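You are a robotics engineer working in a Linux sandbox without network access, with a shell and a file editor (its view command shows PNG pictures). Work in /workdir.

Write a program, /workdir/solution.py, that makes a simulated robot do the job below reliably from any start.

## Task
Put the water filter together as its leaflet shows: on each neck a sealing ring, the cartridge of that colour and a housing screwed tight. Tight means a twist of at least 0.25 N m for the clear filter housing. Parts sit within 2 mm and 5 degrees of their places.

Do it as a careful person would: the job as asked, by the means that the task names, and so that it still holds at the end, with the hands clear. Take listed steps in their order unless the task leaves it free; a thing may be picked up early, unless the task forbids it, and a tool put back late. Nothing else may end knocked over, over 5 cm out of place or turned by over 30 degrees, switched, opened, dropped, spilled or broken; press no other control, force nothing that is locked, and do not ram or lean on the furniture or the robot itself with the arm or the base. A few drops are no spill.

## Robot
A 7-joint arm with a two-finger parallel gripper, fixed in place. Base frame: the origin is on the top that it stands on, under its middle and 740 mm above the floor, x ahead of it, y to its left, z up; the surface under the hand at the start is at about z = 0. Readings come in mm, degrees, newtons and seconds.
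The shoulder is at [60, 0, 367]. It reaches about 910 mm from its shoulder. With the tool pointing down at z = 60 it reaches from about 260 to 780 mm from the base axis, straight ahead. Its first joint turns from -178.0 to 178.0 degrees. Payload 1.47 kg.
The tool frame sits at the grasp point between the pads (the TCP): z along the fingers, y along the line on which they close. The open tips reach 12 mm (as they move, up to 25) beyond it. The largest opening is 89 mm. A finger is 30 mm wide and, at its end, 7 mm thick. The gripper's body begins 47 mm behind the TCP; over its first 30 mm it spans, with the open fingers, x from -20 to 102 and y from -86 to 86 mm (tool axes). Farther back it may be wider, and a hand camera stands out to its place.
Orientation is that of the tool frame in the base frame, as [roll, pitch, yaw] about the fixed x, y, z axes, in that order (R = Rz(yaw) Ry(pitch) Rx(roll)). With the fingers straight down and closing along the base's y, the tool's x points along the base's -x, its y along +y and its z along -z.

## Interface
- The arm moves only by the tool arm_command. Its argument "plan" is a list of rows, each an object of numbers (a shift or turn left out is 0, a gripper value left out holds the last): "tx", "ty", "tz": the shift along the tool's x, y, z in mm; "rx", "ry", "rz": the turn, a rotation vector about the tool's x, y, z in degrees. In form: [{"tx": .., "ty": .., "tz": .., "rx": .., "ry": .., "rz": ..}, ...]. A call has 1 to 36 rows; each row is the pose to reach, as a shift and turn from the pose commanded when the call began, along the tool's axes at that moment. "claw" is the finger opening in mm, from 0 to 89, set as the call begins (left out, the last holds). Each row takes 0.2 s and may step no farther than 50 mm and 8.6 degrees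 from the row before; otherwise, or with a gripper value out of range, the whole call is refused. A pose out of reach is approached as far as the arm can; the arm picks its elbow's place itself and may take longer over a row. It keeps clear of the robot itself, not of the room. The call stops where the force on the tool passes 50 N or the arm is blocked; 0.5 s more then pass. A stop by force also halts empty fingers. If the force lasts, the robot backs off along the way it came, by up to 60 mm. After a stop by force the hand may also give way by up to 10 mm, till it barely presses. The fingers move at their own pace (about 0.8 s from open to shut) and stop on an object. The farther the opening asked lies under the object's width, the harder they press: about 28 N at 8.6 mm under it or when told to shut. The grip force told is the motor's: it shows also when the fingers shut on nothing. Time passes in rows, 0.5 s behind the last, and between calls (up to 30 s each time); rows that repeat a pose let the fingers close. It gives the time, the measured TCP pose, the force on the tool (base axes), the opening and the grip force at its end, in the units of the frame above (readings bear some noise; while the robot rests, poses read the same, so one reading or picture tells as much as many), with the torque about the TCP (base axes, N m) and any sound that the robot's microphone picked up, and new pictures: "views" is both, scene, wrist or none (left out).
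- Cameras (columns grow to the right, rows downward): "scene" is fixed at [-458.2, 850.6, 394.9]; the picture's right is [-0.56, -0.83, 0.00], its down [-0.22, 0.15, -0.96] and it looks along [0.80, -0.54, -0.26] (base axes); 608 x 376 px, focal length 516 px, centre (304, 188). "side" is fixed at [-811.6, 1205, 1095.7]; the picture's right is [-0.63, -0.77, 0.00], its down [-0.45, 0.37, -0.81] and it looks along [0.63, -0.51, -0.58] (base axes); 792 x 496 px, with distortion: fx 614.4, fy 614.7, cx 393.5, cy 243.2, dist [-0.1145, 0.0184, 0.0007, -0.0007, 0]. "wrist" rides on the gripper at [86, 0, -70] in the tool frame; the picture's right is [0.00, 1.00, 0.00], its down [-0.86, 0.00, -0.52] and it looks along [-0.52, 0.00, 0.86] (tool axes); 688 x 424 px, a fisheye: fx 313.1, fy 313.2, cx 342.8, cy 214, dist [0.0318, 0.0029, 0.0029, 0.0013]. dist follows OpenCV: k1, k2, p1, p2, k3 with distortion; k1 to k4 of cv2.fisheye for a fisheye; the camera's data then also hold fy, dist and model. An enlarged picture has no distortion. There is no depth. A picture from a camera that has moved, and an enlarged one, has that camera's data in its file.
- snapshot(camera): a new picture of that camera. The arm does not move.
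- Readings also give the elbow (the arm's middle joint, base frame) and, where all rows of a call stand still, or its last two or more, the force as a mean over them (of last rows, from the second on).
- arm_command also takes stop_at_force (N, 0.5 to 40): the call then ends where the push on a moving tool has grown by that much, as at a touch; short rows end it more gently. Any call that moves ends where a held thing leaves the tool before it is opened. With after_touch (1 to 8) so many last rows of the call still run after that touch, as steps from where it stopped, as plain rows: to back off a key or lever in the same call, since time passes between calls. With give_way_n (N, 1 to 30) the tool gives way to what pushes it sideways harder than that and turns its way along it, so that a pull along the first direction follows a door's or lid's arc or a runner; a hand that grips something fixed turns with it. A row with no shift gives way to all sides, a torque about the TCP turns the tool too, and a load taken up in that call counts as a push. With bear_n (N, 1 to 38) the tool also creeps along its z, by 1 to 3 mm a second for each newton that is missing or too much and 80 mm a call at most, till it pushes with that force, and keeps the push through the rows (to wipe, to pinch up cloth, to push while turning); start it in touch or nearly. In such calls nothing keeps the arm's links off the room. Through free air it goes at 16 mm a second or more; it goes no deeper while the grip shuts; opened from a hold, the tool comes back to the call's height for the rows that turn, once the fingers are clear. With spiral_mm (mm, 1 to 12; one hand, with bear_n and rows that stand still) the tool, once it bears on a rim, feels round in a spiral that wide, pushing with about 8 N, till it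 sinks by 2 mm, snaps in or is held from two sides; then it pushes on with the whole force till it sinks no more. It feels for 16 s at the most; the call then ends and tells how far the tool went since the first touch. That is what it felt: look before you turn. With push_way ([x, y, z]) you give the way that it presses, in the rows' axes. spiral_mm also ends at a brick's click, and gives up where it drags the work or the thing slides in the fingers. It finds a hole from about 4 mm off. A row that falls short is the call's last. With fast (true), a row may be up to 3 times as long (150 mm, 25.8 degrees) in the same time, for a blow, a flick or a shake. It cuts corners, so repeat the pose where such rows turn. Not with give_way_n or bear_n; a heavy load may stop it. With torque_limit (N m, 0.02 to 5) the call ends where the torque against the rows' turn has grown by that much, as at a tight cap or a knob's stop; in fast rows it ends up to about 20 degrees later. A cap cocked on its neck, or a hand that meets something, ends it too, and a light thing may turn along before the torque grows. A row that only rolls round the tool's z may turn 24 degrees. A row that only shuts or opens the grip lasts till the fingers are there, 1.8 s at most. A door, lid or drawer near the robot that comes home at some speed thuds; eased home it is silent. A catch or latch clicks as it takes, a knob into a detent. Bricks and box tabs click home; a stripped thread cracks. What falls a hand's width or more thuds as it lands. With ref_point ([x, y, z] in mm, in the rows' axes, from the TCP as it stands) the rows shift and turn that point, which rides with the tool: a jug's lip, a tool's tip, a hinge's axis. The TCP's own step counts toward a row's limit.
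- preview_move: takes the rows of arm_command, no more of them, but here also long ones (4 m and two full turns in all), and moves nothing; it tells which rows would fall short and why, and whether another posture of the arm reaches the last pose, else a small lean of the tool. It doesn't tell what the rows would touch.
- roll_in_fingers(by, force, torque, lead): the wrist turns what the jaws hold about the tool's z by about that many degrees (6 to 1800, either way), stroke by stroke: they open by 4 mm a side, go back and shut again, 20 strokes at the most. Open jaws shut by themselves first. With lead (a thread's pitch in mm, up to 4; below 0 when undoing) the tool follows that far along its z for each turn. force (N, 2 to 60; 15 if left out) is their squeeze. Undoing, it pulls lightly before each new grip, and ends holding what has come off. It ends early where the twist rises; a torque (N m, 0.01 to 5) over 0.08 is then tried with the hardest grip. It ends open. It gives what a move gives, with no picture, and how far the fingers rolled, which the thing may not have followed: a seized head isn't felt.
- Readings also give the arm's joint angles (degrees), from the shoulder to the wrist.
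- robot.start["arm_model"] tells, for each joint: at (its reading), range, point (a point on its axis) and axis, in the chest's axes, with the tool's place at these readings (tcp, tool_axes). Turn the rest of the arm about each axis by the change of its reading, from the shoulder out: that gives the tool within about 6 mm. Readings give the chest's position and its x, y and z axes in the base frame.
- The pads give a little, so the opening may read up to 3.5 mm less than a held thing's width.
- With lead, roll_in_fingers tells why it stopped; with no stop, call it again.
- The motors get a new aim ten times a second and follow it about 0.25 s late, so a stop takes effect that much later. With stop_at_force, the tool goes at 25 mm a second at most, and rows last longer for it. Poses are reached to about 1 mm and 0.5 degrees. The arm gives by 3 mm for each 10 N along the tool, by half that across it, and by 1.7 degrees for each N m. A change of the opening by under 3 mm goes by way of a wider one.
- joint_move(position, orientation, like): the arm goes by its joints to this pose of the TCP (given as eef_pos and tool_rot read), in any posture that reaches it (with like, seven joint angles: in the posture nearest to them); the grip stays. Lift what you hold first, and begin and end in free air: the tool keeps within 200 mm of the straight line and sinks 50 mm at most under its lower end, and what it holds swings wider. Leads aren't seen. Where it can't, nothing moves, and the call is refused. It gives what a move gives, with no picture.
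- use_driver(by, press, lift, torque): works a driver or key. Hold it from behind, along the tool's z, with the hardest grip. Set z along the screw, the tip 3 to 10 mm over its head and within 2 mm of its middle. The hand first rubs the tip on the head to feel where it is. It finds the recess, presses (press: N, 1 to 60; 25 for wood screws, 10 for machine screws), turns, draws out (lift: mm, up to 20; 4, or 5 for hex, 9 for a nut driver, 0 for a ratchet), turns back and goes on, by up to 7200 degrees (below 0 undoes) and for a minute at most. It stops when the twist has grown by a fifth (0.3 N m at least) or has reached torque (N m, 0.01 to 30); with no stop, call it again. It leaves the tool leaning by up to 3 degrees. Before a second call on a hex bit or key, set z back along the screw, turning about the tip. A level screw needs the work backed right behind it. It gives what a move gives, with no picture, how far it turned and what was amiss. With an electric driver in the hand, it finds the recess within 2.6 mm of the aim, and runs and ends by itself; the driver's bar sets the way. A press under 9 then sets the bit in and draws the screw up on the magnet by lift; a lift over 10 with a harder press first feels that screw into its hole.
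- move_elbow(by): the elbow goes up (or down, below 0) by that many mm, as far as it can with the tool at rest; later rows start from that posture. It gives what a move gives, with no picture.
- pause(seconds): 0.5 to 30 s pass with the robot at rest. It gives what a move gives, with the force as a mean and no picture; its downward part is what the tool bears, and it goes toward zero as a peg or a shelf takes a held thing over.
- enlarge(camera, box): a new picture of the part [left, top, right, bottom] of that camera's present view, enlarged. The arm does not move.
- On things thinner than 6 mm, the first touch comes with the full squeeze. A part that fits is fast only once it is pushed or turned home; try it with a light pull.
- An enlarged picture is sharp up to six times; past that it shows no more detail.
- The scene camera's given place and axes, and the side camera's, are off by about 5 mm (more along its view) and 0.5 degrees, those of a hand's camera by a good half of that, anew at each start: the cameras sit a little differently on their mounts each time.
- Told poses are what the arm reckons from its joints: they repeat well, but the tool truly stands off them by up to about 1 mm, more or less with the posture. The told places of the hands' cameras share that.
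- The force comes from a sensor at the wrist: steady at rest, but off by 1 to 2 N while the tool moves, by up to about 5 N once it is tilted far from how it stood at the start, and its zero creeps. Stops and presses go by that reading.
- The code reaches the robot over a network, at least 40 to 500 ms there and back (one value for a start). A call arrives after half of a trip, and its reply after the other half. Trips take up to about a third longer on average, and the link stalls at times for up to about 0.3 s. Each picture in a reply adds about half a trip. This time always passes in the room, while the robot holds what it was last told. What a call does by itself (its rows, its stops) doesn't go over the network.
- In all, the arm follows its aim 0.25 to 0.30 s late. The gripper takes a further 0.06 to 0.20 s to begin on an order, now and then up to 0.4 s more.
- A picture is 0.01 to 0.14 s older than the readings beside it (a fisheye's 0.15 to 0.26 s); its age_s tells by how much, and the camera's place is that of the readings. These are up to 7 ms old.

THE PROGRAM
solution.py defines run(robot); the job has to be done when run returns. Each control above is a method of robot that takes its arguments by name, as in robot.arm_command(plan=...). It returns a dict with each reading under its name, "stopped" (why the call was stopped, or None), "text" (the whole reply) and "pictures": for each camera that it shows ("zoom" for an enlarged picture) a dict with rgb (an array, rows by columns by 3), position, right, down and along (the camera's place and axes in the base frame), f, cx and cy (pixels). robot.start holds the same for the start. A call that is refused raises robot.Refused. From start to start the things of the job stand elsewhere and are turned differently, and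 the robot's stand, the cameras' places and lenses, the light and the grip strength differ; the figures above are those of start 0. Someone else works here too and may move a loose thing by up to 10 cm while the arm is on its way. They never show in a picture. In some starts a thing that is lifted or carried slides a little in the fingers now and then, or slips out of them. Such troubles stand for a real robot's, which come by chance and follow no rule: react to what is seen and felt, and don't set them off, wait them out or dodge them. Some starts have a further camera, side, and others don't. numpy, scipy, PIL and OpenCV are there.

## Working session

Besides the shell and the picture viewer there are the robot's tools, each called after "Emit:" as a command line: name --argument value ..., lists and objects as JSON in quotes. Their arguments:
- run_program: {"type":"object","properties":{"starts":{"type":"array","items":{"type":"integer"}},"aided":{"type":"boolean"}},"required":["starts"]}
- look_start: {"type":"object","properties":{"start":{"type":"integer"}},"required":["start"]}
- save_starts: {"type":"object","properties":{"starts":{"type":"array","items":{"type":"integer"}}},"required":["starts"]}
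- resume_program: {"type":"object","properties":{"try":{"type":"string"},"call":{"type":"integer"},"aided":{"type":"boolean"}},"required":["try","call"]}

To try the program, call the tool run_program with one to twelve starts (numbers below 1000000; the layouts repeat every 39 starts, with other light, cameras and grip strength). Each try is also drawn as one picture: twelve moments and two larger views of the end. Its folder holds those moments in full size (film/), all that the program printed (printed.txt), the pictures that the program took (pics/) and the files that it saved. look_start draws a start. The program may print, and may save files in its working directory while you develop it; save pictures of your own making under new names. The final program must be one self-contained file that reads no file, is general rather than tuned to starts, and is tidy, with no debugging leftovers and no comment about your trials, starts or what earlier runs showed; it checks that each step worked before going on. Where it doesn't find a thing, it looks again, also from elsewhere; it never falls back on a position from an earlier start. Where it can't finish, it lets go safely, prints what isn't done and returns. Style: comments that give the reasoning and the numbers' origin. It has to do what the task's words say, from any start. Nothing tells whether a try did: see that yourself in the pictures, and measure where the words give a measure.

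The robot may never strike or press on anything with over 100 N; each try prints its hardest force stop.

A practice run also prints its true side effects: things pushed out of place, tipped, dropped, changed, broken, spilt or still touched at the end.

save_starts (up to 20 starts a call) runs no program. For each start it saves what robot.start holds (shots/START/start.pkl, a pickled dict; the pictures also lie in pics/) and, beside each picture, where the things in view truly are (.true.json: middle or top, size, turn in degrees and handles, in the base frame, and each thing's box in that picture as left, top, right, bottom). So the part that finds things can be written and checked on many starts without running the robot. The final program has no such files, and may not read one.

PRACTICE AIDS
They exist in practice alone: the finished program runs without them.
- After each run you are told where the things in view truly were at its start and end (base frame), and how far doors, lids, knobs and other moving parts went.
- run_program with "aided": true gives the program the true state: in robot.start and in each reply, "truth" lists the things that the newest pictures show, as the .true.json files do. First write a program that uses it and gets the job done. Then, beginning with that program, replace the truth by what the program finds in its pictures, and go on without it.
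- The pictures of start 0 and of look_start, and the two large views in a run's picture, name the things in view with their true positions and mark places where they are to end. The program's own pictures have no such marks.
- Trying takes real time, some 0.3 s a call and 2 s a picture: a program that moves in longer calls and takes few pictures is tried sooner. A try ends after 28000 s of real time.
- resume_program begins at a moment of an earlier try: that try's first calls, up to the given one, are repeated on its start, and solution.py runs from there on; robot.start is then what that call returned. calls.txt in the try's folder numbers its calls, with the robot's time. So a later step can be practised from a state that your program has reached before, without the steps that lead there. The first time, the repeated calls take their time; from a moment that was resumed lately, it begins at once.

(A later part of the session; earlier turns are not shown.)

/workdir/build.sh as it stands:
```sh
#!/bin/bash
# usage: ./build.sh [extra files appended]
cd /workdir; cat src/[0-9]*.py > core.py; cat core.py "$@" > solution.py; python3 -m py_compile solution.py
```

```bash
cd /workdir && ./build.sh && cmp core.py solution.py && grep -c "" solution.py && grep -n "open(\|pickle\|_log\|truth" solution.py | head
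```

```text
2155
```

Emit:
run_program --starts '[156,159,164,166,171,174,175,178,186,190,191,192]'

```text
start 156: the program ran to its end; ended at 924 s after 398 calls; force stops 0; side effects: none; picture: runs/043_start156/film.png
truly, at the start (base frame, mm): red sealing ring middle [184.0, 530.0, 22.0], turned 90.0 degrees; white filter cartridge middle [384.0, 108.0, 52.0], turned 119.0 degrees; red sealing ring middle [279.0, 530.0, 22.0], turned 90.0 degrees; black filter cartridge middle [264.0, 60.0, 52.0], turned -94.0 degrees; red sealing ring middle [374.0, 530.0, 22.0], turned 90.0 degrees; orange filter cartridge middle [247.0, -81.0, 40.0], turned 91.0 degrees; clear filter housing middle [99.0, 533.0, 51.0], turned 123.0 degrees; clear filter housing middle [330.0, 618.0, 63.0], turned 112.0 degrees; clear filter housing middle [378.0, 316.0, 63.0], turned -161.0 degrees
truly, at the end (base frame, mm): red sealing ring middle [218.0, 415.0, 42.0], turned -89.0 degrees; white filter cartridge middle [219.0, 415.0, 80.0], turned -35.0 degrees; red sealing ring middle [219.0, 331.0, 42.0], turned -90.0 degrees; black filter cartridge middle [218.0, 330.0, 80.0], turned 129.0 degrees; red sealing ring middle [219.0, 245.0, 42.0], turned -120.0 degrees; orange filter cartridge middle [219.0, 245.0, 80.0], turned -80.0 degrees; clear filter housing middle [218.0, 415.0, 95.0], turned -105.0 degrees; clear filter housing middle [219.0, 245.0, 95.0], turned -94.0 degrees; clear filter housing middle [219.0, 330.0, 95.0], turned 12.0 degrees; filter base middle [213.0, 300.0, 79.0], turned -90.0 degrees; green parts board middle [279.0, 315.0, 10.0], turned -90.0 degrees; filter leaflet middle [549.0, 270.0, 133.0], turned -89.0 degrees
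The filter is put together.

start 159: the program ran to its end; ended at 969 s after 455 calls; force stops 0; side effects: none; picture: runs/043_start159/film.png
truly, at the start (base frame, mm): red sealing ring middle [530.0, -184.0, 22.0], turned 0.0 degrees; white filter cartridge middle [143.0, -382.0, 52.0], turned -98.0 degrees; red sealing ring middle [530.0, -279.0, 22.0], turned 0.0 degrees; black filter cartridge middle [212.0, -411.0, 52.0], turned -119.0 degrees; red sealing ring middle [530.0, -374.0, 22.0], turned 0.0 degrees; orange filter cartridge middle [59.0, -340.0, 52.0], turned -178.0 degrees; clear filter housing middle [619.0, -100.0, 51.0], turned 138.0 degrees; clear filter housing middle [604.0, -456.0, 51.0], turned -176.0 degrees; clear filter housing middle [434.0, -347.0, 63.0], turned 176.0 degrees; filter base middle [300.0, -213.0, 79.0], turned -180.0 degrees; green parts board middle [315.0, -279.0, 10.0], turned -180.0 degrees; red napkin middle [830.0, -262.0, 15.0], its own corners [[868.0, -311.0, 1.0], [816.0, -365.0, 1.0], [731.0, -214.0, 6.0], [932.0, -180.0, 1.0]], 35% lying open
truly, at the end (base frame, mm): red sealing ring middle [415.0, -219.0, 42.0], turned 164.0 degrees; white filter cartridge middle [415.0, -220.0, 80.0], turned 144.0 degrees; red sealing ring middle [329.0, -219.0, 42.0], turned 179.0 degrees; black filter cartridge middle [330.0, -219.0, 80.0], turned 86.0 degrees; red sealing ring middle [245.0, -219.0, 42.0], turned -118.0 degrees; orange filter cartridge middle [245.0, -219.0, 80.0], turned -13.0 degrees; clear filter housing middle [330.0, -219.0, 95.0], turned 177.0 degrees; clear filter housing middle [245.0, -219.0, 95.0], turned -26.0 degrees; clear filter housing middle [415.0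, -219.0, 95.0], turned -19.0 degrees; filter base middle [300.0, -213.0, 79.0], turned 180.0 degrees; green parts board middle [315.0, -279.0, 10.0], turned 180.0 degrees; filter leaflet middle [326.0, -557.0, 133.0], turned -177.0 degrees
Looking again, because the housing is no longer where it was
The filter is put together.

start 164: the program ran to its end; ended at 941 s after 435 calls; force stops 0; side effects: none; picture: runs/043_start164/film.png
truly, at the start (base frame, mm): red sealing ring middle [530.0, -184.0, 22.0], turned 0.0 degrees; white filter cartridge middle [-10.0, -307.0, 52.0], turned -146.0 degrees; red sealing ring middle [530.0, -279.0, 22.0], turned 0.0 degrees; black filter cartridge middle [-23.0, -247.0, 52.0], turned -145.0 degrees; red sealing ring middle [530.0, -374.0, 22.0], turned 0.0 degrees; orange filter cartridge middle [363.0, -409.0, 52.0], turned -160.0 degrees; clear filter housing middle [648.0, -172.0, 63.0], turned 137.0 degrees; clear filter housing middle [630.0, -279.0, 63.0], turned 0.0 degrees; clear filter housing middle [650.0, -353.0, 63.0], turned 140.0 degrees; filter base middle [300.0, -213.0, 79.0], turned -180.0 degrees; green parts board middle [315.0, -279.0, 10.0], turned -180.0 degrees
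truly, at the end (base frame, mm): red sealing ring middle [415.0, -219.0, 42.0], turned 163.0 degrees; white filter cartridge middle [415.0, -219.0, 80.0], turned 3.0 degrees; red sealing ring middle [330.0, -218.0, 42.0], turned -135.0 degrees; black filter cartridge middle [329.0, -219.0, 80.0], turned 24.0 degrees; red sealing ring middle [245.0, -219.0, 42.0], turned -165.0 degrees; orange filter cartridge middle [245.0, -219.0, 80.0], turned -62.0 degrees; clear filter housing middle [330.0, -219.0, 95.0], turned -84.0 degrees; clear filter housing middle [415.0, -219.0, 95.0], turned 9.0 degrees; clear filter housing middle [245.0, -219.0, 95.0], turned -66.0 degrees; filter base middle [300.0, -213.0, 79.0], turned 180.0 degrees; green parts board middle [315.0, -279.0, 10.0], turned 180.0 degrees; filter leaflet middle [260.0, -555.0, 133.0], turned 178.0 degrees
Looking again, because the fingers missed the housing
The filter is put together.

start 166: the program ran to its end; ended at 865 s after 449 calls; force stops 0; side effects: none; picture: runs/043_start166/film.png
truly, at the start (base frame, mm): red sealing ring middle [184.0, 530.0, 22.0], turned 90.0 degrees; white filter cartridge middle [264.0, 77.0, 52.0], turned -18.0 degrees; red sealing ring middle [279.0, 530.0, 22.0], turned 90.0 degrees; black filter cartridge middle [403.0, 240.0, 52.0], turned -46.0 degrees; red sealing ring middle [374.0, 530.0, 22.0], turned 90.0 degrees; orange filter cartridge middle [391.0, 129.0, 52.0], turned 103.0 degrees; clear filter housing middle [201.0, 652.0, 63.0], turned 171.0 degrees; clear filter housing middle [299.0, 647.0, 63.0], turned -48.0 degrees; clear filter housing middle [364.0, 327.0, 63.0], turned -147.0 degrees; filter leaflet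 middle [560.0, 280.0, 133.0], turned -92.0 degrees; green parts board middle [279.0, 315.0, 10.0], turned -90.0 degrees; filter base middle [213.0, 300.0, 79.0], turned -90.0 degrees
truly, at the end (base frame, mm): red sealing ring middle [219.0, 416.0, 42.0], turned -154.0 degrees; white filter cartridge middle [219.0, 416.0, 80.0], turned -99.0 degrees; red sealing ring middle [219.0, 330.0, 42.0], turned -93.0 degrees; black filter cartridge middle [219.0, 331.0, 80.0], turned 159.0 degrees; red sealing ring middle [219.0, 245.0, 42.0], turned -93.0 degrees; orange filter cartridge middle [219.0, 245.0, 80.0], turned -53.0 degrees; clear filter housing middle [219.0, 330.0, 95.0], turned -50.0 degrees; clear filter housing middle [219.0, 245.0, 95.0], turned 81.0 degrees; clear filter housing middle [219.0, 415.0, 95.0], turned 3.0 degrees; filter base middle [213.0, 301.0, 79.0], turned -90.0 degrees; green parts board middle [279.0, 315.0, 10.0], turned -90.0 degrees; filter leaflet middle [560.0, 280.0, 133.0], turned -92.0 degrees
The filter is put together.

start 171: the program ran to its end; ended at 1401 s after 680 calls; force stops 1, the hardest at 50 N; side effects: none; picture: runs/043_start171/film.png
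truly, at the start (base frame, mm): red sealing ring middle [330.0, -184.0, 22.0], turned 0.0 degrees; white filter cartridge middle [-149.0, -249.0, 52.0], turned 18.0 degrees; red sealing ring middle [330.0, -279.0, 22.0], turned 0.0 degrees; black filter cartridge middle [58.0, -332.0, 52.0], turned 9.0 degrees; red sealing ring middle [330.0, -374.0, 22.0], turned 0.0 degrees; orange filter cartridge middle [-232.0, -298.0, 52.0], turned -69.0 degrees; clear filter housing middle [423.0, -145.0, 63.0], turned -85.0 degrees; clear filter housing middle [554.0, -491.0, 25.0], turned 33.0 degrees; clear filter housing middle [286.0, -98.0, 51.0], turned 4.0 degrees; filter base middle [100.0, -213.0, 79.0], turned -180.0 degrees; green parts board middle [115.0, -279.0, 10.0], turned -180.0 degrees
truly, at the end (base frame, mm): red sealing ring middle [216.0, -211.0, 42.0], turned -156.0 degrees; white filter cartridge middle [216.0, -212.0, 80.0], turned -33.0 degrees; red sealing ring middle [131.0, -212.0, 42.0], turned -162.0 degrees; black filter cartridge middle [131.0, -211.0, 80.0], turned 83.0 degrees; red sealing ring middle [45.0, -211.0, 42.0], turned 45.0 degrees; orange filter cartridge middle [46.0, -211.0, 80.0], turned -176.0 degrees; clear filter housing middle [131.0, -211.0, 95.0], turned -26.0 degrees; clear filter housing middle [46.0, -211.0, 95.0], turned 129.0 degrees; clear filter housing middle [216.0, -212.0, 95.0], turned 74.0 degrees; filter base middle [101.0, -205.0, 79.0], turned 180.0 degrees; green parts board middle [115.0, -279.0, 10.0], turned 180.0 degrees; filter leaflet middle [63.0, -569.0, 133.0], turned 179.0 degrees
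The filter is put together.

start 174: the program ran to its end; ended at 2495 s after 1429 calls; force stops 0; side effects: none; picture: runs/043_start174/film.png
truly, at the start (base frame, mm): red sealing ring middle [330.0, -184.0, 22.0], turned 0.0 degrees; white filter cartridge middle [25.0, -380.0, 52.0], turned 7.0 degrees; red sealing ring middle [330.0, -279.0, 22.0], turned 0.0 degrees; black filter cartridge middle [-243.0, -296.0, 52.0], turned 136.0 degrees; red sealing ring middle [330.0, -374.0, 22.0], turned 0.0 degrees; orange filter cartridge middle [-170.0, -228.0, 52.0], turned -95.0 degrees; clear filter housing middle [319.0, -86.0, 51.0], turned 73.0 degrees; clear filter housing middle [430.0, -279.0, 63.0], turned 0.0 degrees; clear filter housing middle [551.0, -481.0, 25.0], turned 51.0 degrees; red napkin middle [630.0, -262.0, 15.0], its own corners [[668.0, -311.0, 1.0], [616.0, -365.0, 1.0], [531.0, -214.0, 6.0], [732.0, -180.0, 1.0]], 35% lying open
truly, at the end (base frame, mm): red sealing ring middle [216.0, -217.0, 42.0], turned -153.0 degrees; white filter cartridge middle [215.0, -218.0, 80.0], turned 147.0 degrees; red sealing ring middle [131.0, -218.0, 42.0], turned 65.0 degrees; black filter cartridge middle [130.0, -218.0, 80.0], turned 21.0 degrees; red sealing ring middle [46.0, -219.0, 42.0], turned 162.0 degrees; orange filter cartridge middle [45.0, -219.0, 80.0], turned 100.0 degrees; clear filter housing middle [215.0, -217.0, 95.0], turned -172.0 degrees; clear filter housing middle [130.0, -218.0, 95.0], turned 160.0 degrees; clear filter housing middle [45.0, -218.0, 95.0], turned 69.0 degrees; filter base middle [101.0, -212.0, 79.0], turned -180.0 degrees; green parts board middle [115.0, -279.0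, 10.0], turned 180.0 degrees; filter leaflet middle [202.0, -553.0, 133.0], turned 180.0 degrees
Looking again, because the ring slipped out of the fingers
Looking again, because the ring slipped out of the fingers
Looking again, because the ring does not sit home
Looking again, because row 8 steps farther than a row can; nothing moved
Looking again, because the ring does not sit home
Looking again, because the ring does not sit home
Looking again, because the ring does not sit home
Looking again, because the fingers missed the ring
The filter is put together.

start 175: the program ran to its end; ended at 866 s after 353 calls; force stops 0; side effects: none; picture: runs/043_start175/film.png
truly, at the start (base frame, mm): red sealing ring middle [530.0, -184.0, 22.0], turned 0.0 degrees; white filter cartridge middle [-26.0, -301.0, 52.0], turned 95.0 degrees; red sealing ring middle [530.0, -279.0, 22.0], turned 0.0 degrees; black filter cartridge middle [135.0, -300.0, 52.0], turned -116.0 degrees; red sealing ring middle [530.0, -374.0, 22.0], turned 0.0 degrees; orange filter cartridge middle [-43.0, -211.0, 52.0], turned -87.0 degrees; clear filter housing middle [647.0, -268.0, 63.0], turned -81.0 degrees; clear filter housing middle [396.0, -386.0, 63.0], turned -13.0 degrees; clear filter housing middle [344.0, -298.0, 63.0], turned 1.0 degrees; filter base middle [300.0, -213.0, 79.0], turned -180.0 degrees; green parts board middle [315.0, -279.0, 10.0], turned -180.0 degrees; filter leaflet middle [279.0, -566.0, 133.0], turned -179.0 degrees
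truly, at the end (base frame, mm): red sealing ring middle [415.0, -219.0, 42.0], turned 180.0 degrees; white filter cartridge middle [415.0, -220.0, 80.0], turned -25.0 degrees; red sealing ring middle [330.0, -219.0, 42.0], turned 180.0 degrees; black filter cartridge middle [330.0, -219.0, 80.0], turned 95.0 degrees; red sealing ring middle [245.0, -220.0, 42.0], turned 120.0 degrees; orange filter cartridge middle [244.0, -220.0, 80.0], turned -1.0 degrees; clear filter housing middle [245.0, -219.0, 95.0], turned 70.0 degrees; clear filter housing middle [330.0, -219.0, 95.0], turned 119.0 degrees; clear filter housing middle [415.0, -220.0, 95.0], turned 158.0 degrees; filter base middle [300.0, -213.0, 79.0], turned 180.0 degrees; green parts board middle [315.0, -279.0, 10.0], turned 180.0 degrees; filter leaflet middle [279.0, -566.0, 133.0], turned -179.0 degrees
The filter is put together.

start 178: the program ran to its end; ended at 896 s after 446 calls; force stops 0; side effects: none; picture: runs/043_start178/film.png
truly, at the start (base frame, mm): red sealing ring middle [530.0, -184.0, 22.0], turned 0.0 degrees; white filter cartridge middle [18.0, -321.0, 52.0], turned 67.0 degrees; red sealing ring middle [530.0, -279.0, 22.0], turned 0.0 degrees; black filter cartridge middle [237.0, -392.0, 52.0], turned 155.0 degrees; red sealing ring middle [530.0, -374.0, 22.0], turned 0.0 degrees; orange filter cartridge middle [182.0, -377.0, 52.0], turned 2.0 degrees; clear filter housing middle [607.0, -281.0, 63.0], turned 126.0 degrees; clear filter housing middle [435.0, -402.0, 63.0], turned 176.0 degrees; clear filter housing middle [663.0, -463.0, 51.0], turned -31.0 degrees; filter base middle [300.0, -213.0, 79.0], turned -180.0 degrees
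truly, at the end (base frame, mm): red sealing ring middle [415.0, -219.0, 42.0], turned 0.0 degrees; white filter cartridge middle [415.0, -219.0, 80.0], turned -150.0 degrees; red sealing ring middle [330.0, -219.0, 42.0], turned 180.0 degrees; black filter cartridge middle [330.0, -219.0, 80.0], turned 71.0 degrees; red sealing ring middle [244.0, -219.0, 42.0], turned -122.0 degrees; orange filter cartridge middle [245.0, -219.0, 80.0], turned -150.0 degrees; clear filter housing middle [329.0, -219.0, 95.0], turned -82.0 degrees; clear filter housing middle [414.0, -219.0, 95.0], turned -6.0 degrees; clear filter housing middle [244.0, -219.0, 95.0], turned 37.0 degrees; filter base middle [300.0, -213.0, 79.0], turned 180.0 degrees; green parts board middle [315.0, -279.0, 10.0], turned 180.0 degrees; filter leaflet middle [312.0, -548.0, 133.0], turned -179.0 degrees
The filter is put together.

start 186: the program ran to its end; ended at 1279 s after 639 calls; force stops 0; side effects: none; picture: runs/043_start186/film.png
truly, at the start (base frame, mm): red sealing ring middle [280.0, -184.0, 22.0], turned 0.0 degrees; white filter cartridge middle [-138.0, -389.0, 52.0], turned -9.0 degrees; red sealing ring middle [280.0, -279.0, 22.0], turned 0.0 degrees; black filter cartridge middle [-35.0, -342.0, 52.0], turned 44.0 degrees; red sealing ring middle [280.0, -374.0, 22.0], turned 0.0 degrees; orange filter cartridge middle [-281.0, -384.0, 52.0], turned -84.0 degrees; clear filter housing middle [401.0, -518.0, 25.0], turned -169.0 degrees; clear filter housing middle [249.0, -89.0, 51.0], turned -162.0 degrees; clear filter housing middle [355.0, -291.0, 63.0], turned 3.0 degrees; filter leaflet middle [95.0, -566.0, 133.0], turned 180.0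 degrees; green parts board middle [65.0, -279.0, 10.0], turned -180.0 degrees; filter base middle [50.0, -213.0, 79.0], turned -180.0 degrees
truly, at the end (base frame, mm): red sealing ring middle [167.0, -212.0, 42.0], turned -29.0 degrees; white filter cartridge middle [167.0, -212.0, 80.0], turned 94.0 degrees; red sealing ring middle [81.0, -215.0, 42.0], turned 136.0 degrees; black filter cartridge middle [81.0, -215.0, 80.0], turned -60.0 degrees; red sealing ring middle [-3.0, -217.0, 42.0], turned -118.0 degrees; orange filter cartridge middle [-3.0, -217.0, 80.0], turned -177.0 degrees; clear filter housing middle [-4.0, -217.0, 95.0], turned -79.0 degrees; clear filter housing middle [166.0, -212.0, 95.0], turned -52.0 degrees; clear filter housing middle [81.0, -214.0, 95.0], turned -159.0 degrees; filter base middle [51.0, -209.0, 79.0], turned -178.0 degrees; green parts board middle [65.0, -279.0, 10.0], turned 180.0 degrees; filter leaflet middle [95.0, -566.0, 133.0], turned 180.0 degrees
The filter is put together.

start 190: the program ran to its end; ended at 990 s after 471 calls; force stops 0; side effects: none; picture: runs/043_start190/film.png
truly, at the start (base frame, mm): red sealing ring middle [530.0, -184.0, 22.0], turned 0.0 degrees; white filter cartridge middle [216.0, -414.0, 52.0], turned 93.0 degrees; red sealing ring middle [530.0, -279.0, 22.0], turned 0.0 degrees; black filter cartridge middle [190.0, -363.0, 52.0], turned -153.0 degrees; red sealing ring middle [530.0, -374.0, 22.0], turned 0.0 degrees; orange filter cartridge middle [6.0, -286.0, 52.0], turned 166.0 degrees; clear filter housing middle [656.0, -462.0, 51.0], turned 147.0 degrees; clear filter housing middle [634.0, -304.0, 63.0], turned 128.0 degrees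; clear filter housing middle [595.0, -97.0, 51.0], turned 107.0 degrees; filter base middle [300.0, -213.0, 79.0], turned -180.0 degrees; green parts board middle [315.0, -279.0, 10.0], turned -180.0 degrees; filter leaflet middle [336.0, -554.0, 133.0], turned -180.0 degrees
truly, at the end (base frame, mm): red sealing ring middle [415.0, -219.0, 42.0], turned 165.0 degrees; white filter cartridge middle [415.0, -219.0, 80.0], turned -174.0 degrees; red sealing ring middle [330.0, -219.0, 42.0], turned 179.0 degrees; black filter cartridge middle [330.0, -219.0, 80.0], turned 53.0 degrees; red sealing ring middle [245.0, -219.0, 42.0], turned 121.0 degrees; orange filter cartridge middle [245.0, -219.0, 80.0], turned -94.0 degrees; clear filter housing middle [245.0, -219.0, 95.0], turned -123.0 degrees; clear filter housing middle [330.0, -219.0, 95.0], turned -76.0 degrees; clear filter housing middle [415.0, -219.0, 95.0], turned -115.0 degrees; filter base middle [300.0, -213.0, 79.0], turned 180.0 degrees; green parts board middle [315.0, -279.0, 10.0], turned 180.0 degrees; filter leaflet middle [336.0, -554.0, 133.0], turned -180.0 degrees
Looking again, because the white cartridge slipped out of the fingers
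The filter is put together.

start 191: the program ran to its end; ended at 906 s after 423 calls; force stops 0; side effects: none; picture: runs/043_start191/film.png
truly, at the start (base frame, mm): red sealing ring middle [530.0, -184.0, 22.0], turned 0.0 degrees; white filter cartridge middle [34.0, -275.0, 52.0], turned -84.0 degrees; red sealing ring middle [530.0, -279.0, 22.0], turned 0.0 degrees; black filter cartridge middle [82.0, -348.0, 52.0], turned 43.0 degrees; red sealing ring middle [530.0, -374.0, 22.0], turned 0.0 degrees; orange filter cartridge middle [146.0, -356.0, 52.0], turned 132.0 degrees; clear filter housing middle [616.0, -49.0, 26.0], turned -178.0 degrees; clear filter housing middle [519.0, -92.0, 51.0], turned 3.0 degrees; clear filter housing middle [380.0, -343.0, 63.0], turned -149.0 degrees; filter base middle [300.0, -213.0, 79.0], turned 180.0 degrees; green parts board middle [315.0, -279.0, 10.0], turned 180.0 degrees; filter leaflet middle [203.0, -548.0, 133.0], turned 178.0 degrees
truly, at the end (base frame, mm): red sealing ring middle [415.0, -218.0, 42.0], turned 179.0 degrees; white filter cartridge middle [415.0, -219.0, 80.0], turned 101.0 degrees; red sealing ring middle [330.0, -218.0, 42.0], turned 179.0 degrees; black filter cartridge middle [330.0, -218.0, 80.0], turned -65.0 degrees; red sealing ring middle [244.0, -218.0, 42.0], turned 164.0 degrees; orange filter cartridge middle [245.0, -218.0, 80.0], turned -15.0 degrees; clear filter housing middle [245.0, -218.0, 95.0], turned 158.0 degrees; clear filter housing middle [330.0, -218.0, 95.0], turned 141.0 degrees; clear filter housing middle [415.0, -219.0, 95.0], turned 25.0 degrees; filter base middle [300.0, -212.0, 79.0], turned 180.0 degrees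; green parts board middle [315.0, -279.0, 10.0], turned 180.0 degrees; filter leaflet middle [203.0, -548.0, 133.0], turned 178.0 degrees
The filter is put together.

start 192: the program ran to its end; ended at 1030 s after 695 calls; force stops 0; side effects: none; picture: runs/043_start192/film.png
truly, at the start (base frame, mm): red sealing ring middle [184.0, 330.0, 22.0], turned 90.0 degrees; white filter cartridge middle [390.0, -43.0, 52.0], turned 109.0 degrees; red sealing ring middle [279.0, 330.0, 22.0], turned 90.0 degrees; black filter cartridge middle [321.0, -61.0, 52.0], turned 118.0 degrees; red sealing ring middle [374.0, 330.0, 22.0], turned 90.0 degrees; orange filter cartridge middle [360.0, -252.0, 52.0], turned 108.0 degrees; clear filter housing middle [45.0, 435.0, 25.0], turned 94.0 degrees; clear filter housing middle [396.0, 244.0, 63.0], turned 63.0 degrees; clear filter housing middle [222.0, 419.0, 63.0], turned -86.0 degrees; red napkin middle [262.0, 630.0, 15.0], its own corners [[311.0, 668.0, 1.0], [365.0, 616.0, 1.0], [214.0, 531.0, 6.0], [180.0, 732.0, 1.0]], 35% lying open; filter base middle [213.0, 100.0, 79.0], turned -90.0 degrees
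truly, at the end (base frame, mm): red sealing ring middle [219.0, 215.0, 42.0], turned -136.0 degrees; white filter cartridge middle [390.0, -43.0, 52.0], turned 109.0 degrees; red sealing ring middle [218.0, 130.0, 42.0], turned -136.0 degrees; black filter cartridge middle [321.0, -61.0, 52.0], turned 118.0 degrees; red sealing ring middle [219.0, 45.0, 51.0], turned 31.0 degrees; orange filter cartridge middle [360.0, -252.0, 52.0], turned 108.0 degrees; clear filter housing middle [45.0, 435.0, 25.0], turned 94.0 degrees; clear filter housing middle [396.0, 244.0, 63.0], turned 63.0 degrees; clear filter housing middle [222.0, 419.0, 63.0], turned -86.0 degrees; filter base middle [213.0, 100.0, 79.0], turned -90.0 degrees; green parts board middle [279.0, 115.0, 10.0], turned -90.0 degrees; filter leaflet middle [544.0, 115.0, 133.0], turned -90.0 degrees
Looking again, because something is in the hand's way at the neck
Looking again, because something is in the hand's way at the neck
Looking again, because something is in the hand's way at the neck
Looking again, because something is in the hand's way at the neck
Looking again, because something is in the hand's way at the neck
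Looking again, because something is in the hand's way at the neck
Looking again, because something is in the hand's way at the neck
Looking again, because something is in the hand's way at the neck
Not done: the cartridge of neck 1 from the inlet
Not done: the housing of neck 1 from the inlet
Not done: the cartridge of neck 2 from the inlet
Not done: the housing of neck 2 from the inlet
Not done: the ring of neck 3 from the inlet
Not done: the cartridge of neck 3 from the inlet
Not done: the housing of neck 3 from the inlet
```

View /workdir/runs/043_start192/film.png

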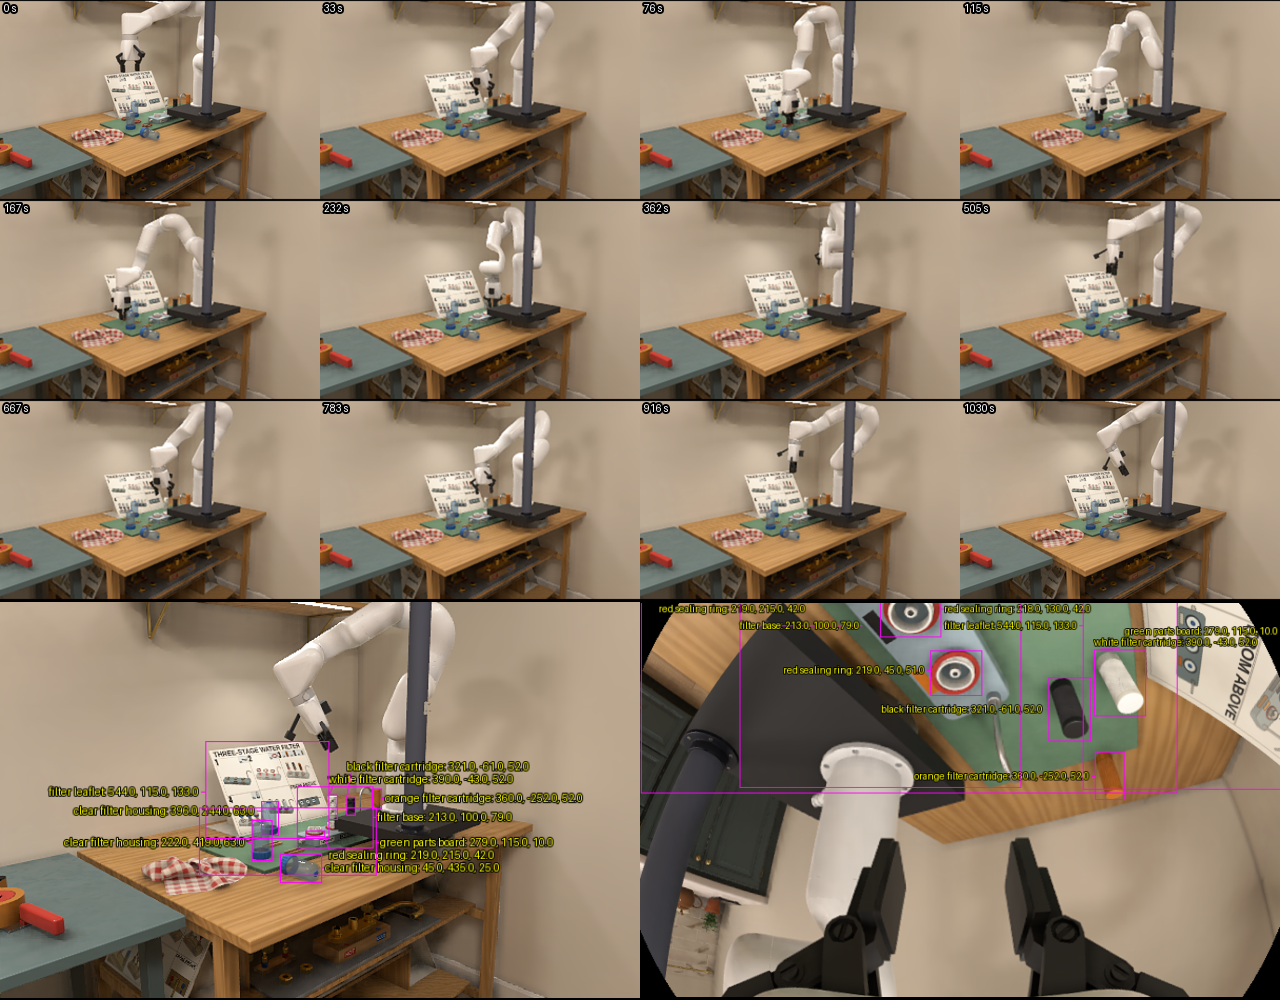

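```bash
cd /workdir; ls runs/043_start192 runs/043_start192/pics | head -30; head -5 runs/043_start192/calls.txt; cat src/7_pilot.py
```

```text
runs/043_start192:
calls.txt
film
film.png
pics
printed.txt
solution.py

runs/043_start192/pics:
000_scene.json
000_scene.png
000_side.json
000_side.png
000_wrist.json
000_wrist.png
005_wrist.json
005_wrist.png
008_wrist.json
008_wrist.png
012_wrist.json
012_wrist.png
015_wrist.json
015_wrist.png
019_wrist.json
019_wrist.png
022_wrist.json
022_wrist.png
025_wrist.json
025_wrist.png
029_wrist.json
1 1.2 s arm_command
2 1.5 s preview_move
3 5.5 s arm_command
4 5.6 s snapshot
5 5.9 s preview_move


# ---------------------------------------------------------------- getting about

CAMERA = np.array([86.0, 0.0, -70.0])
# Things are looked at 22 degrees off the tool's z: near the picture's middle, above the fingers.
SIGHT = np.array([-np.sin(np.radians(22)), 0.0, np.cos(np.radians(22))])
# The TCP stays under this height, so that the wrist passes under the shelf.
CEILING = 400.0
# No loose part stands taller than a housing on the board.
OVER_PARTS = 115.0
# Where work is done, the joints keep within these ranges: well off their stops, and the upper arm not turned over.
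USUAL_LOW, USUAL_HIGH = np.array([-165, -80, -115, 20, -165, -80, -162]), np.array([165, 100, 115, 172, 165, 150, 162])
# The joints fly at a leverage of about 12; twice that is asked for on the way, and more where things are touched.
LEVERAGE_ON_WAY, LEVERAGE_AT_WORK = 22.0, 30.0
# Rows leave the posture to the arm; it may end this much more strained than the best one, which is 80 degrees of twist.
SLACK = 8.0
# joint_move's search may miss a clear way, and find it to a posture that is a degree or two off.
NUDGES = np.vstack([np.zeros(7), np.random.default_rng(0).uniform(-2, 2, (5, 7))])


def raised(pose, height):
    """The pose lifted to a height, and drawn inward if the arm (700 mm to the wrist) needs that."""
    if height <= pose.p[2]:
        return pose
    pose = pose.shifted(UP * (height - pose.p[2]))
    wrist = pose((0, 0, -WRIST)) - AXIS
    excess = np.hypot(*wrist[:2]) - np.sqrt(700.0 ** 2 - (wrist[2] - 367) ** 2)
    return pose.shifted(-heading(bearing(wrist)) * excess) if excess > 0 else pose


def cramped(pose):
    """A cost for places so near the robot that the arm has to fold up."""
    return 0.1 * max(0.0, 300 - flat_distance(pose((0, 0, -WRIST)), AXIS))


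def hops(corners, step):
    """Joints along straight lines through the corners, the first left out. In hops this short the arm keeps to those lines."""
    return [joints for a, b in zip(corners, corners[1:]) for joints in np.linspace(a, b, int(np.abs(b - a).max() // step) + 2)[1:]]


def detours(start, goal):
    """Ways of the joints round one corner, where the upper arm is about upright; the shortest first."""
    random = np.random.default_rng(0).uniform(size=(80, 7))
    low, high = np.minimum(start, goal) - (40, 0, 20, 0, 0, 0, 0), np.maximum(start, goal) + (40, 0, 20, 0, 0, 20, 0)
    low[[1, 3]], high[[1, 3]] = (-45, 115), (15, 160)
    corners = np.clip(low + (high - low) * random, USUAL_LOW, USUAL_HIGH)
    return sorted(([start, corner, goal] for corner in corners), key=lambda way: np.linalg.norm(np.diff(way, axis=0), axis=1).sum())


class Pilot(Arm):
    """The arm with its knowledge of the room: plans clear ways and takes pictures."""

    def __init__(self, robot):
        super().__init__(robot)
        self.room = Room()
        self.mount, self.gain = Pose(), np.ones(3)
        self.camera = Pose.read(robot.start).inverse() @ View(robot.start["pictures"]["wrist"]).told
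        self.lens = robot.start["pictures"]["wrist"]
        # Postures to which the arm could not be brought.
        self.refused = []

    def gap(self, pose):
        """The room for the hand and the part in it."""
        balls = hand_balls(self.opening)
        if self.held is not None:
            points = self.held.outline_points()
            balls = np.vstack([balls, np.c_[points, np.zeros(len(points))]])
        return self.room.clearance(placed(balls, pose))

    def link_gap(self, joints):
        return self.room.clearance(self.kinematics.link_balls(joints), stand=False)

    def can_pass(self, track):
        """Whether the arm may pass through these joints; it may always leave the place where it is."""
        leverage = min(LEVERAGE_ON_WAY, 0.8 * self.kinematics.leverage(self.joints))
        margin = min(5.0, self.link_gap(self.joints) - 5)
        return track is not None and all(self.kinematics.leverage(joints) > leverage and self.link_gap(joints) > margin for joints in track)

    def at_ease(self, track):
        return track is not None and all((USUAL_LOW < joints).all() and (joints < USUAL_HIGH).all()
                                         and self.kinematics.leverage(joints) > LEVERAGE_AT_WORK
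                                         and self.link_gap(joints) > 10 for joints in track)

    def can_work(self, joints, goal, work):
        """Whether the arm, with these joints at the goal, follows the path `work` at ease and can rise again."""
        track = self.kinematics.track
        return (self.at_ease([joints]) and self.at_ease(track(work, joints))
                and self.can_pass(track(straight(goal, raised(goal, min(goal.p[2] + 80, 260)), 20.0), joints)))

    def strain(self, joints):
        """A cost for postures that are twisted, folded up, weak, far from the present one, or lean toward the mast's side."""
        change, elbow = np.abs(joints - self.joints), self.kinematics.chain(joints)[0][3]
        return (0.1 * np.abs(joints[[1, 2, 4]]).sum() + 2 * max(0.0, joints[3] - 164) - min(45.0, self.kinematics.leverage(joints))
                + 0.03 * change.max() + 0.06 * change[4:6].sum() + (0.08 * max(0.0, elbow[1] - 40) if joints[1] < 0 else 0.0))

    def postures(self, goal, work):
        """The joints that suit the work at a goal, the best first."""
        usual = [joints for joints in self.kinematics.postures(goal) if (USUAL_LOW < joints).all() and (joints < USUAL_HIGH).all()]
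        return (joints for joints in sorted(usual, key=self.strain) if self.can_work(joints, goal, work))

    def crossings(self, goal, spacing):
        """Ever higher pairs of poses, over the hand and over the goal, with clear ways up and down."""
        # A part is carried low, so that it would not fall far; the empty hand passes over
        # everything, since things may have been moved.
        lowest = max(OVER_PARTS + 35 if self.held is None else 0.0, min(self.aim.p[2], goal.p[2]))
        ends = [(pose, min(6.0, self.gap(pose) - 2)) for pose in (self.aim, goal)]
        for height in np.arange(lowest, max(lowest, CEILING) + 1, spacing):
            if all(self.gap(pose) >= margin for end, margin in ends for pose in straight(end, raised(end, height), 15.0)):
                yield raised(self.aim, height), raised(goal, height)

    def try_rows(self, path, work=()):
        """Follows a path if the arm can pass along it and along `work` after it. Where the joints have far to go, rows are made shorter."""
        track = self.kinematics.track(path, self.joints)
        if track is None:
            return False
        changes = np.abs(np.diff(track, axis=0)).max(1)
        path = [pose for a, b, change in zip([self.aim] + path, path, changes) for pose in divide(a, b, change / 12)]
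        if not (self.can_pass(self.kinematics.track([*path, *work], self.joints)) and self.can_follow([*path, *work])):
            return False
        self.follow(path)
        return True

    def fly(self, goal, work, strain=np.inf):
        """Goes up, across and down to the goal, if the posture that this leads to suits the work there."""
        step = 45.0 if self.held is None else 25.0
        paths = (straight(self.aim, first, step) + sweep(first, last, step, bulge) + straight(last, goal, step)
                 for first, last in self.crossings(goal, 15.0) for bulge in (0.0, 150.0)
                 if all(self.gap(pose) > 12 for pose in [first] + sweep(first, last, 20.0, bulge)))
        for path in itertools.islice(paths, 4):
            track = self.kinematics.track(path, self.joints)
            if track is not None and self.strain(track[-1]) < strain and self.can_work(track[-1], goal, work) and self.try_rows(path, work):
                return True
        return False

    def rise(self, pose, joints, top):
        """The pose and the joints as far on the way from `pose` to `top` as the arm may pass."""
        for higher in straight(pose, top, 20.0):
            following = self.kinematics.track([higher], joints)
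            if not self.can_pass(following):
                break
            pose, joints = higher, following[-1]
        return pose, joints

    def clear_between(self, corners, gap):
        """Whether hand and links have room along straight lines of the joints, and the hand does not dip."""
        kinematics = self.kinematics
        first, last = (kinematics.chain(joints)[2] for joints in (corners[0], corners[-1]))
        gap, link_gap = min(gap, self.gap(first) - 2), min(5.0, self.link_gap(corners[0]) - 5)
        floor = min(first.p[2], last.p[2], OVER_PARTS + 60) - 25
        # A few widely spread samples first, to give up early.
        samples = hops(corners, 4.0)
        passing = ((joints, kinematics.chain(joints)[2]) for start in (4, 0, 2, 6, 1, 5, 3, 7) for joints in samples[start::8])
        return all(pose.p[2] > floor and self.gap(pose) > gap and self.link_gap(joints) > link_gap for joints, pose in passing)

    def joint_route(self, goal, posture, roundabout):
        """A clear way to a chosen posture at the goal: a pose to rise to, and joints to pass through from there; or None."""
        for tops in self.crossings(goal, 80.0 if roundabout else 40.0):
            (first, up), (last, down) = self.rise(self.aim, self.joints, tops[0]), self.rise(goal, posture, tops[1])
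            for corners in detours(up, down) if roundabout else [[up, down]]:
                stops = hops(corners, 45.0)
                if (all(np.abs(joints - other)[:6].max() > 15 for joints in stops for other in self.refused)
                        and (self.held is None or last.p[2] > goal.p[2] + 20) and self.clear_between(corners, 18.0)):
                    return first, stops
        return None

    def hop(self, joints):
        """Goes a short way to a posture by the joints or, failing that, by rows that take the hand the same way."""
        kinematics = self.kinematics
        for aim in joints + NUDGES:
            if self.clear_between([self.joints, aim], 8.0):
                with suppress(self.robot.Refused):
                    self.go_by_joints(kinematics.chain(aim)[2], aim)
                    return True
        poses = [self.aim] + [kinematics.chain(between)[2] for between in hops([self.joints, joints], 4.0)]
        path = [pose for a, b in zip(poses, poses[1:]) for pose in straight(a, b, 30.0)]
        return all(self.gap(pose) > 8 for pose in path) and self.try_rows(path)

    def fly_by_joints(self, goal, work, posture, roundabout):
        """Like `fly`, but across by the joints, so as to arrive in a chosen posture."""
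        route = self.joint_route(goal, posture, roundabout)
        if route is None or not self.try_rows(straight(self.aim, route[0], 25.0)):
            return False
        for joints in route[1]:
            if not self.hop(joints):
                self.refused.append(joints)
                return self.fly(goal, work)
        return self.try_rows(straight(self.aim, goal, 25.0), work)

    def travel(self, goals, work=lambda goal: [], choice=4):
        """Goes to one of the first few goals that have a clear way and from which the path `work(goal)` can be followed.

        Gives that goal, or None.
        """
        options = ((goal, list(itertools.islice(self.postures(goal, work(goal)), 3))) for goal in goals)
        options = (option for option in options if option[1])
        for _ in range(3):
            tried = []
            for goal, postures in itertools.islice(options, choice):
                if self.fly(goal, work(goal), self.strain(postures[0]) + SLACK):
                    return goal
                tried.append((goal, postures))
            ends = sorted(((goal, joints) for goal, postures in tried for joints in postures), key=lambda end: self.strain(end[1]))
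            # Postures of one kind tend to be blocked alike, so no more than two of a kind are tried.
            ends = [end for rank, end in enumerate(ends) if sum(np.abs(end[1] - other)[:6].max() < 25 for _, other in ends[:rank]) < 2]
            for (goal, joints), roundabout in itertools.product(ends[:6], (False, True)):
                if self.fly_by_joints(goal, work(goal), joints, roundabout):
                    return goal
            for goal, _ in tried:
                if self.fly(goal, work(goal)):
                    return goal
        return None

    def viewpoints(self, target, distance, side, leans):
        """Tool poses that show the target, those with the camera nearest to the bearing `side` first."""
        outward = bearing(target - AXIS)
        choices = []
        for twist, (rank, lean) in itertools.product(range(-150, 151, 15), enumerate(leans)):
            rot = tool_down(outward + twist, lean)
            pose = Pose(target - rot @ (CAMERA + SIGHT * distance), rot)
            choices.append((abs(wrap(outward + twist - side)) + 25 * rank + 8 * cramped(pose), pose))
        return (pose for _, pose in sorted(choices, key=lambda item: item[0]) if pose.p[2] < CEILING and self.gap(pose) > 15)

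    def face(self, target, distance, side, leans=(0, 15, -15, 30, -30, 45)):
        """Brings the camera to a distance from the target; False if it can't get there."""
        return self.travel(self.viewpoints(target, distance, side, leans)) is not None

    def wrist_view(self, picture):
        view = View(picture, self.pose, self.opening)
        view.correct(self.mount)
        view.gain = self.gain
        return view

    def snapshot(self):
        return self.wrist_view(self.robot.snapshot(camera="wrist")["pictures"]["wrist"])

    def close_up(self, points, margin=12.0):
        """An enlarged picture of the points with a margin in mm round them."""
        whole = View(self.lens)
        whole.pose = self.pose @ self.mount @ self.camera
        pixels = whole.pixels(points)
        spare = margin * whole.focal[0] / np.linalg.norm(points - whole.pose.p, axis=1).min()
        low = np.clip(pixels.min(0) - spare, 0, whole.size - 40)
        high = np.clip(pixels.max(0) + spare, low + 40, whole.size)
        box = [int(value) for value in np.r_[low, high]]
        return self.wrist_view(self.robot.enlarge(camera="wrist", box=box)["pictures"]["zoom"])
```

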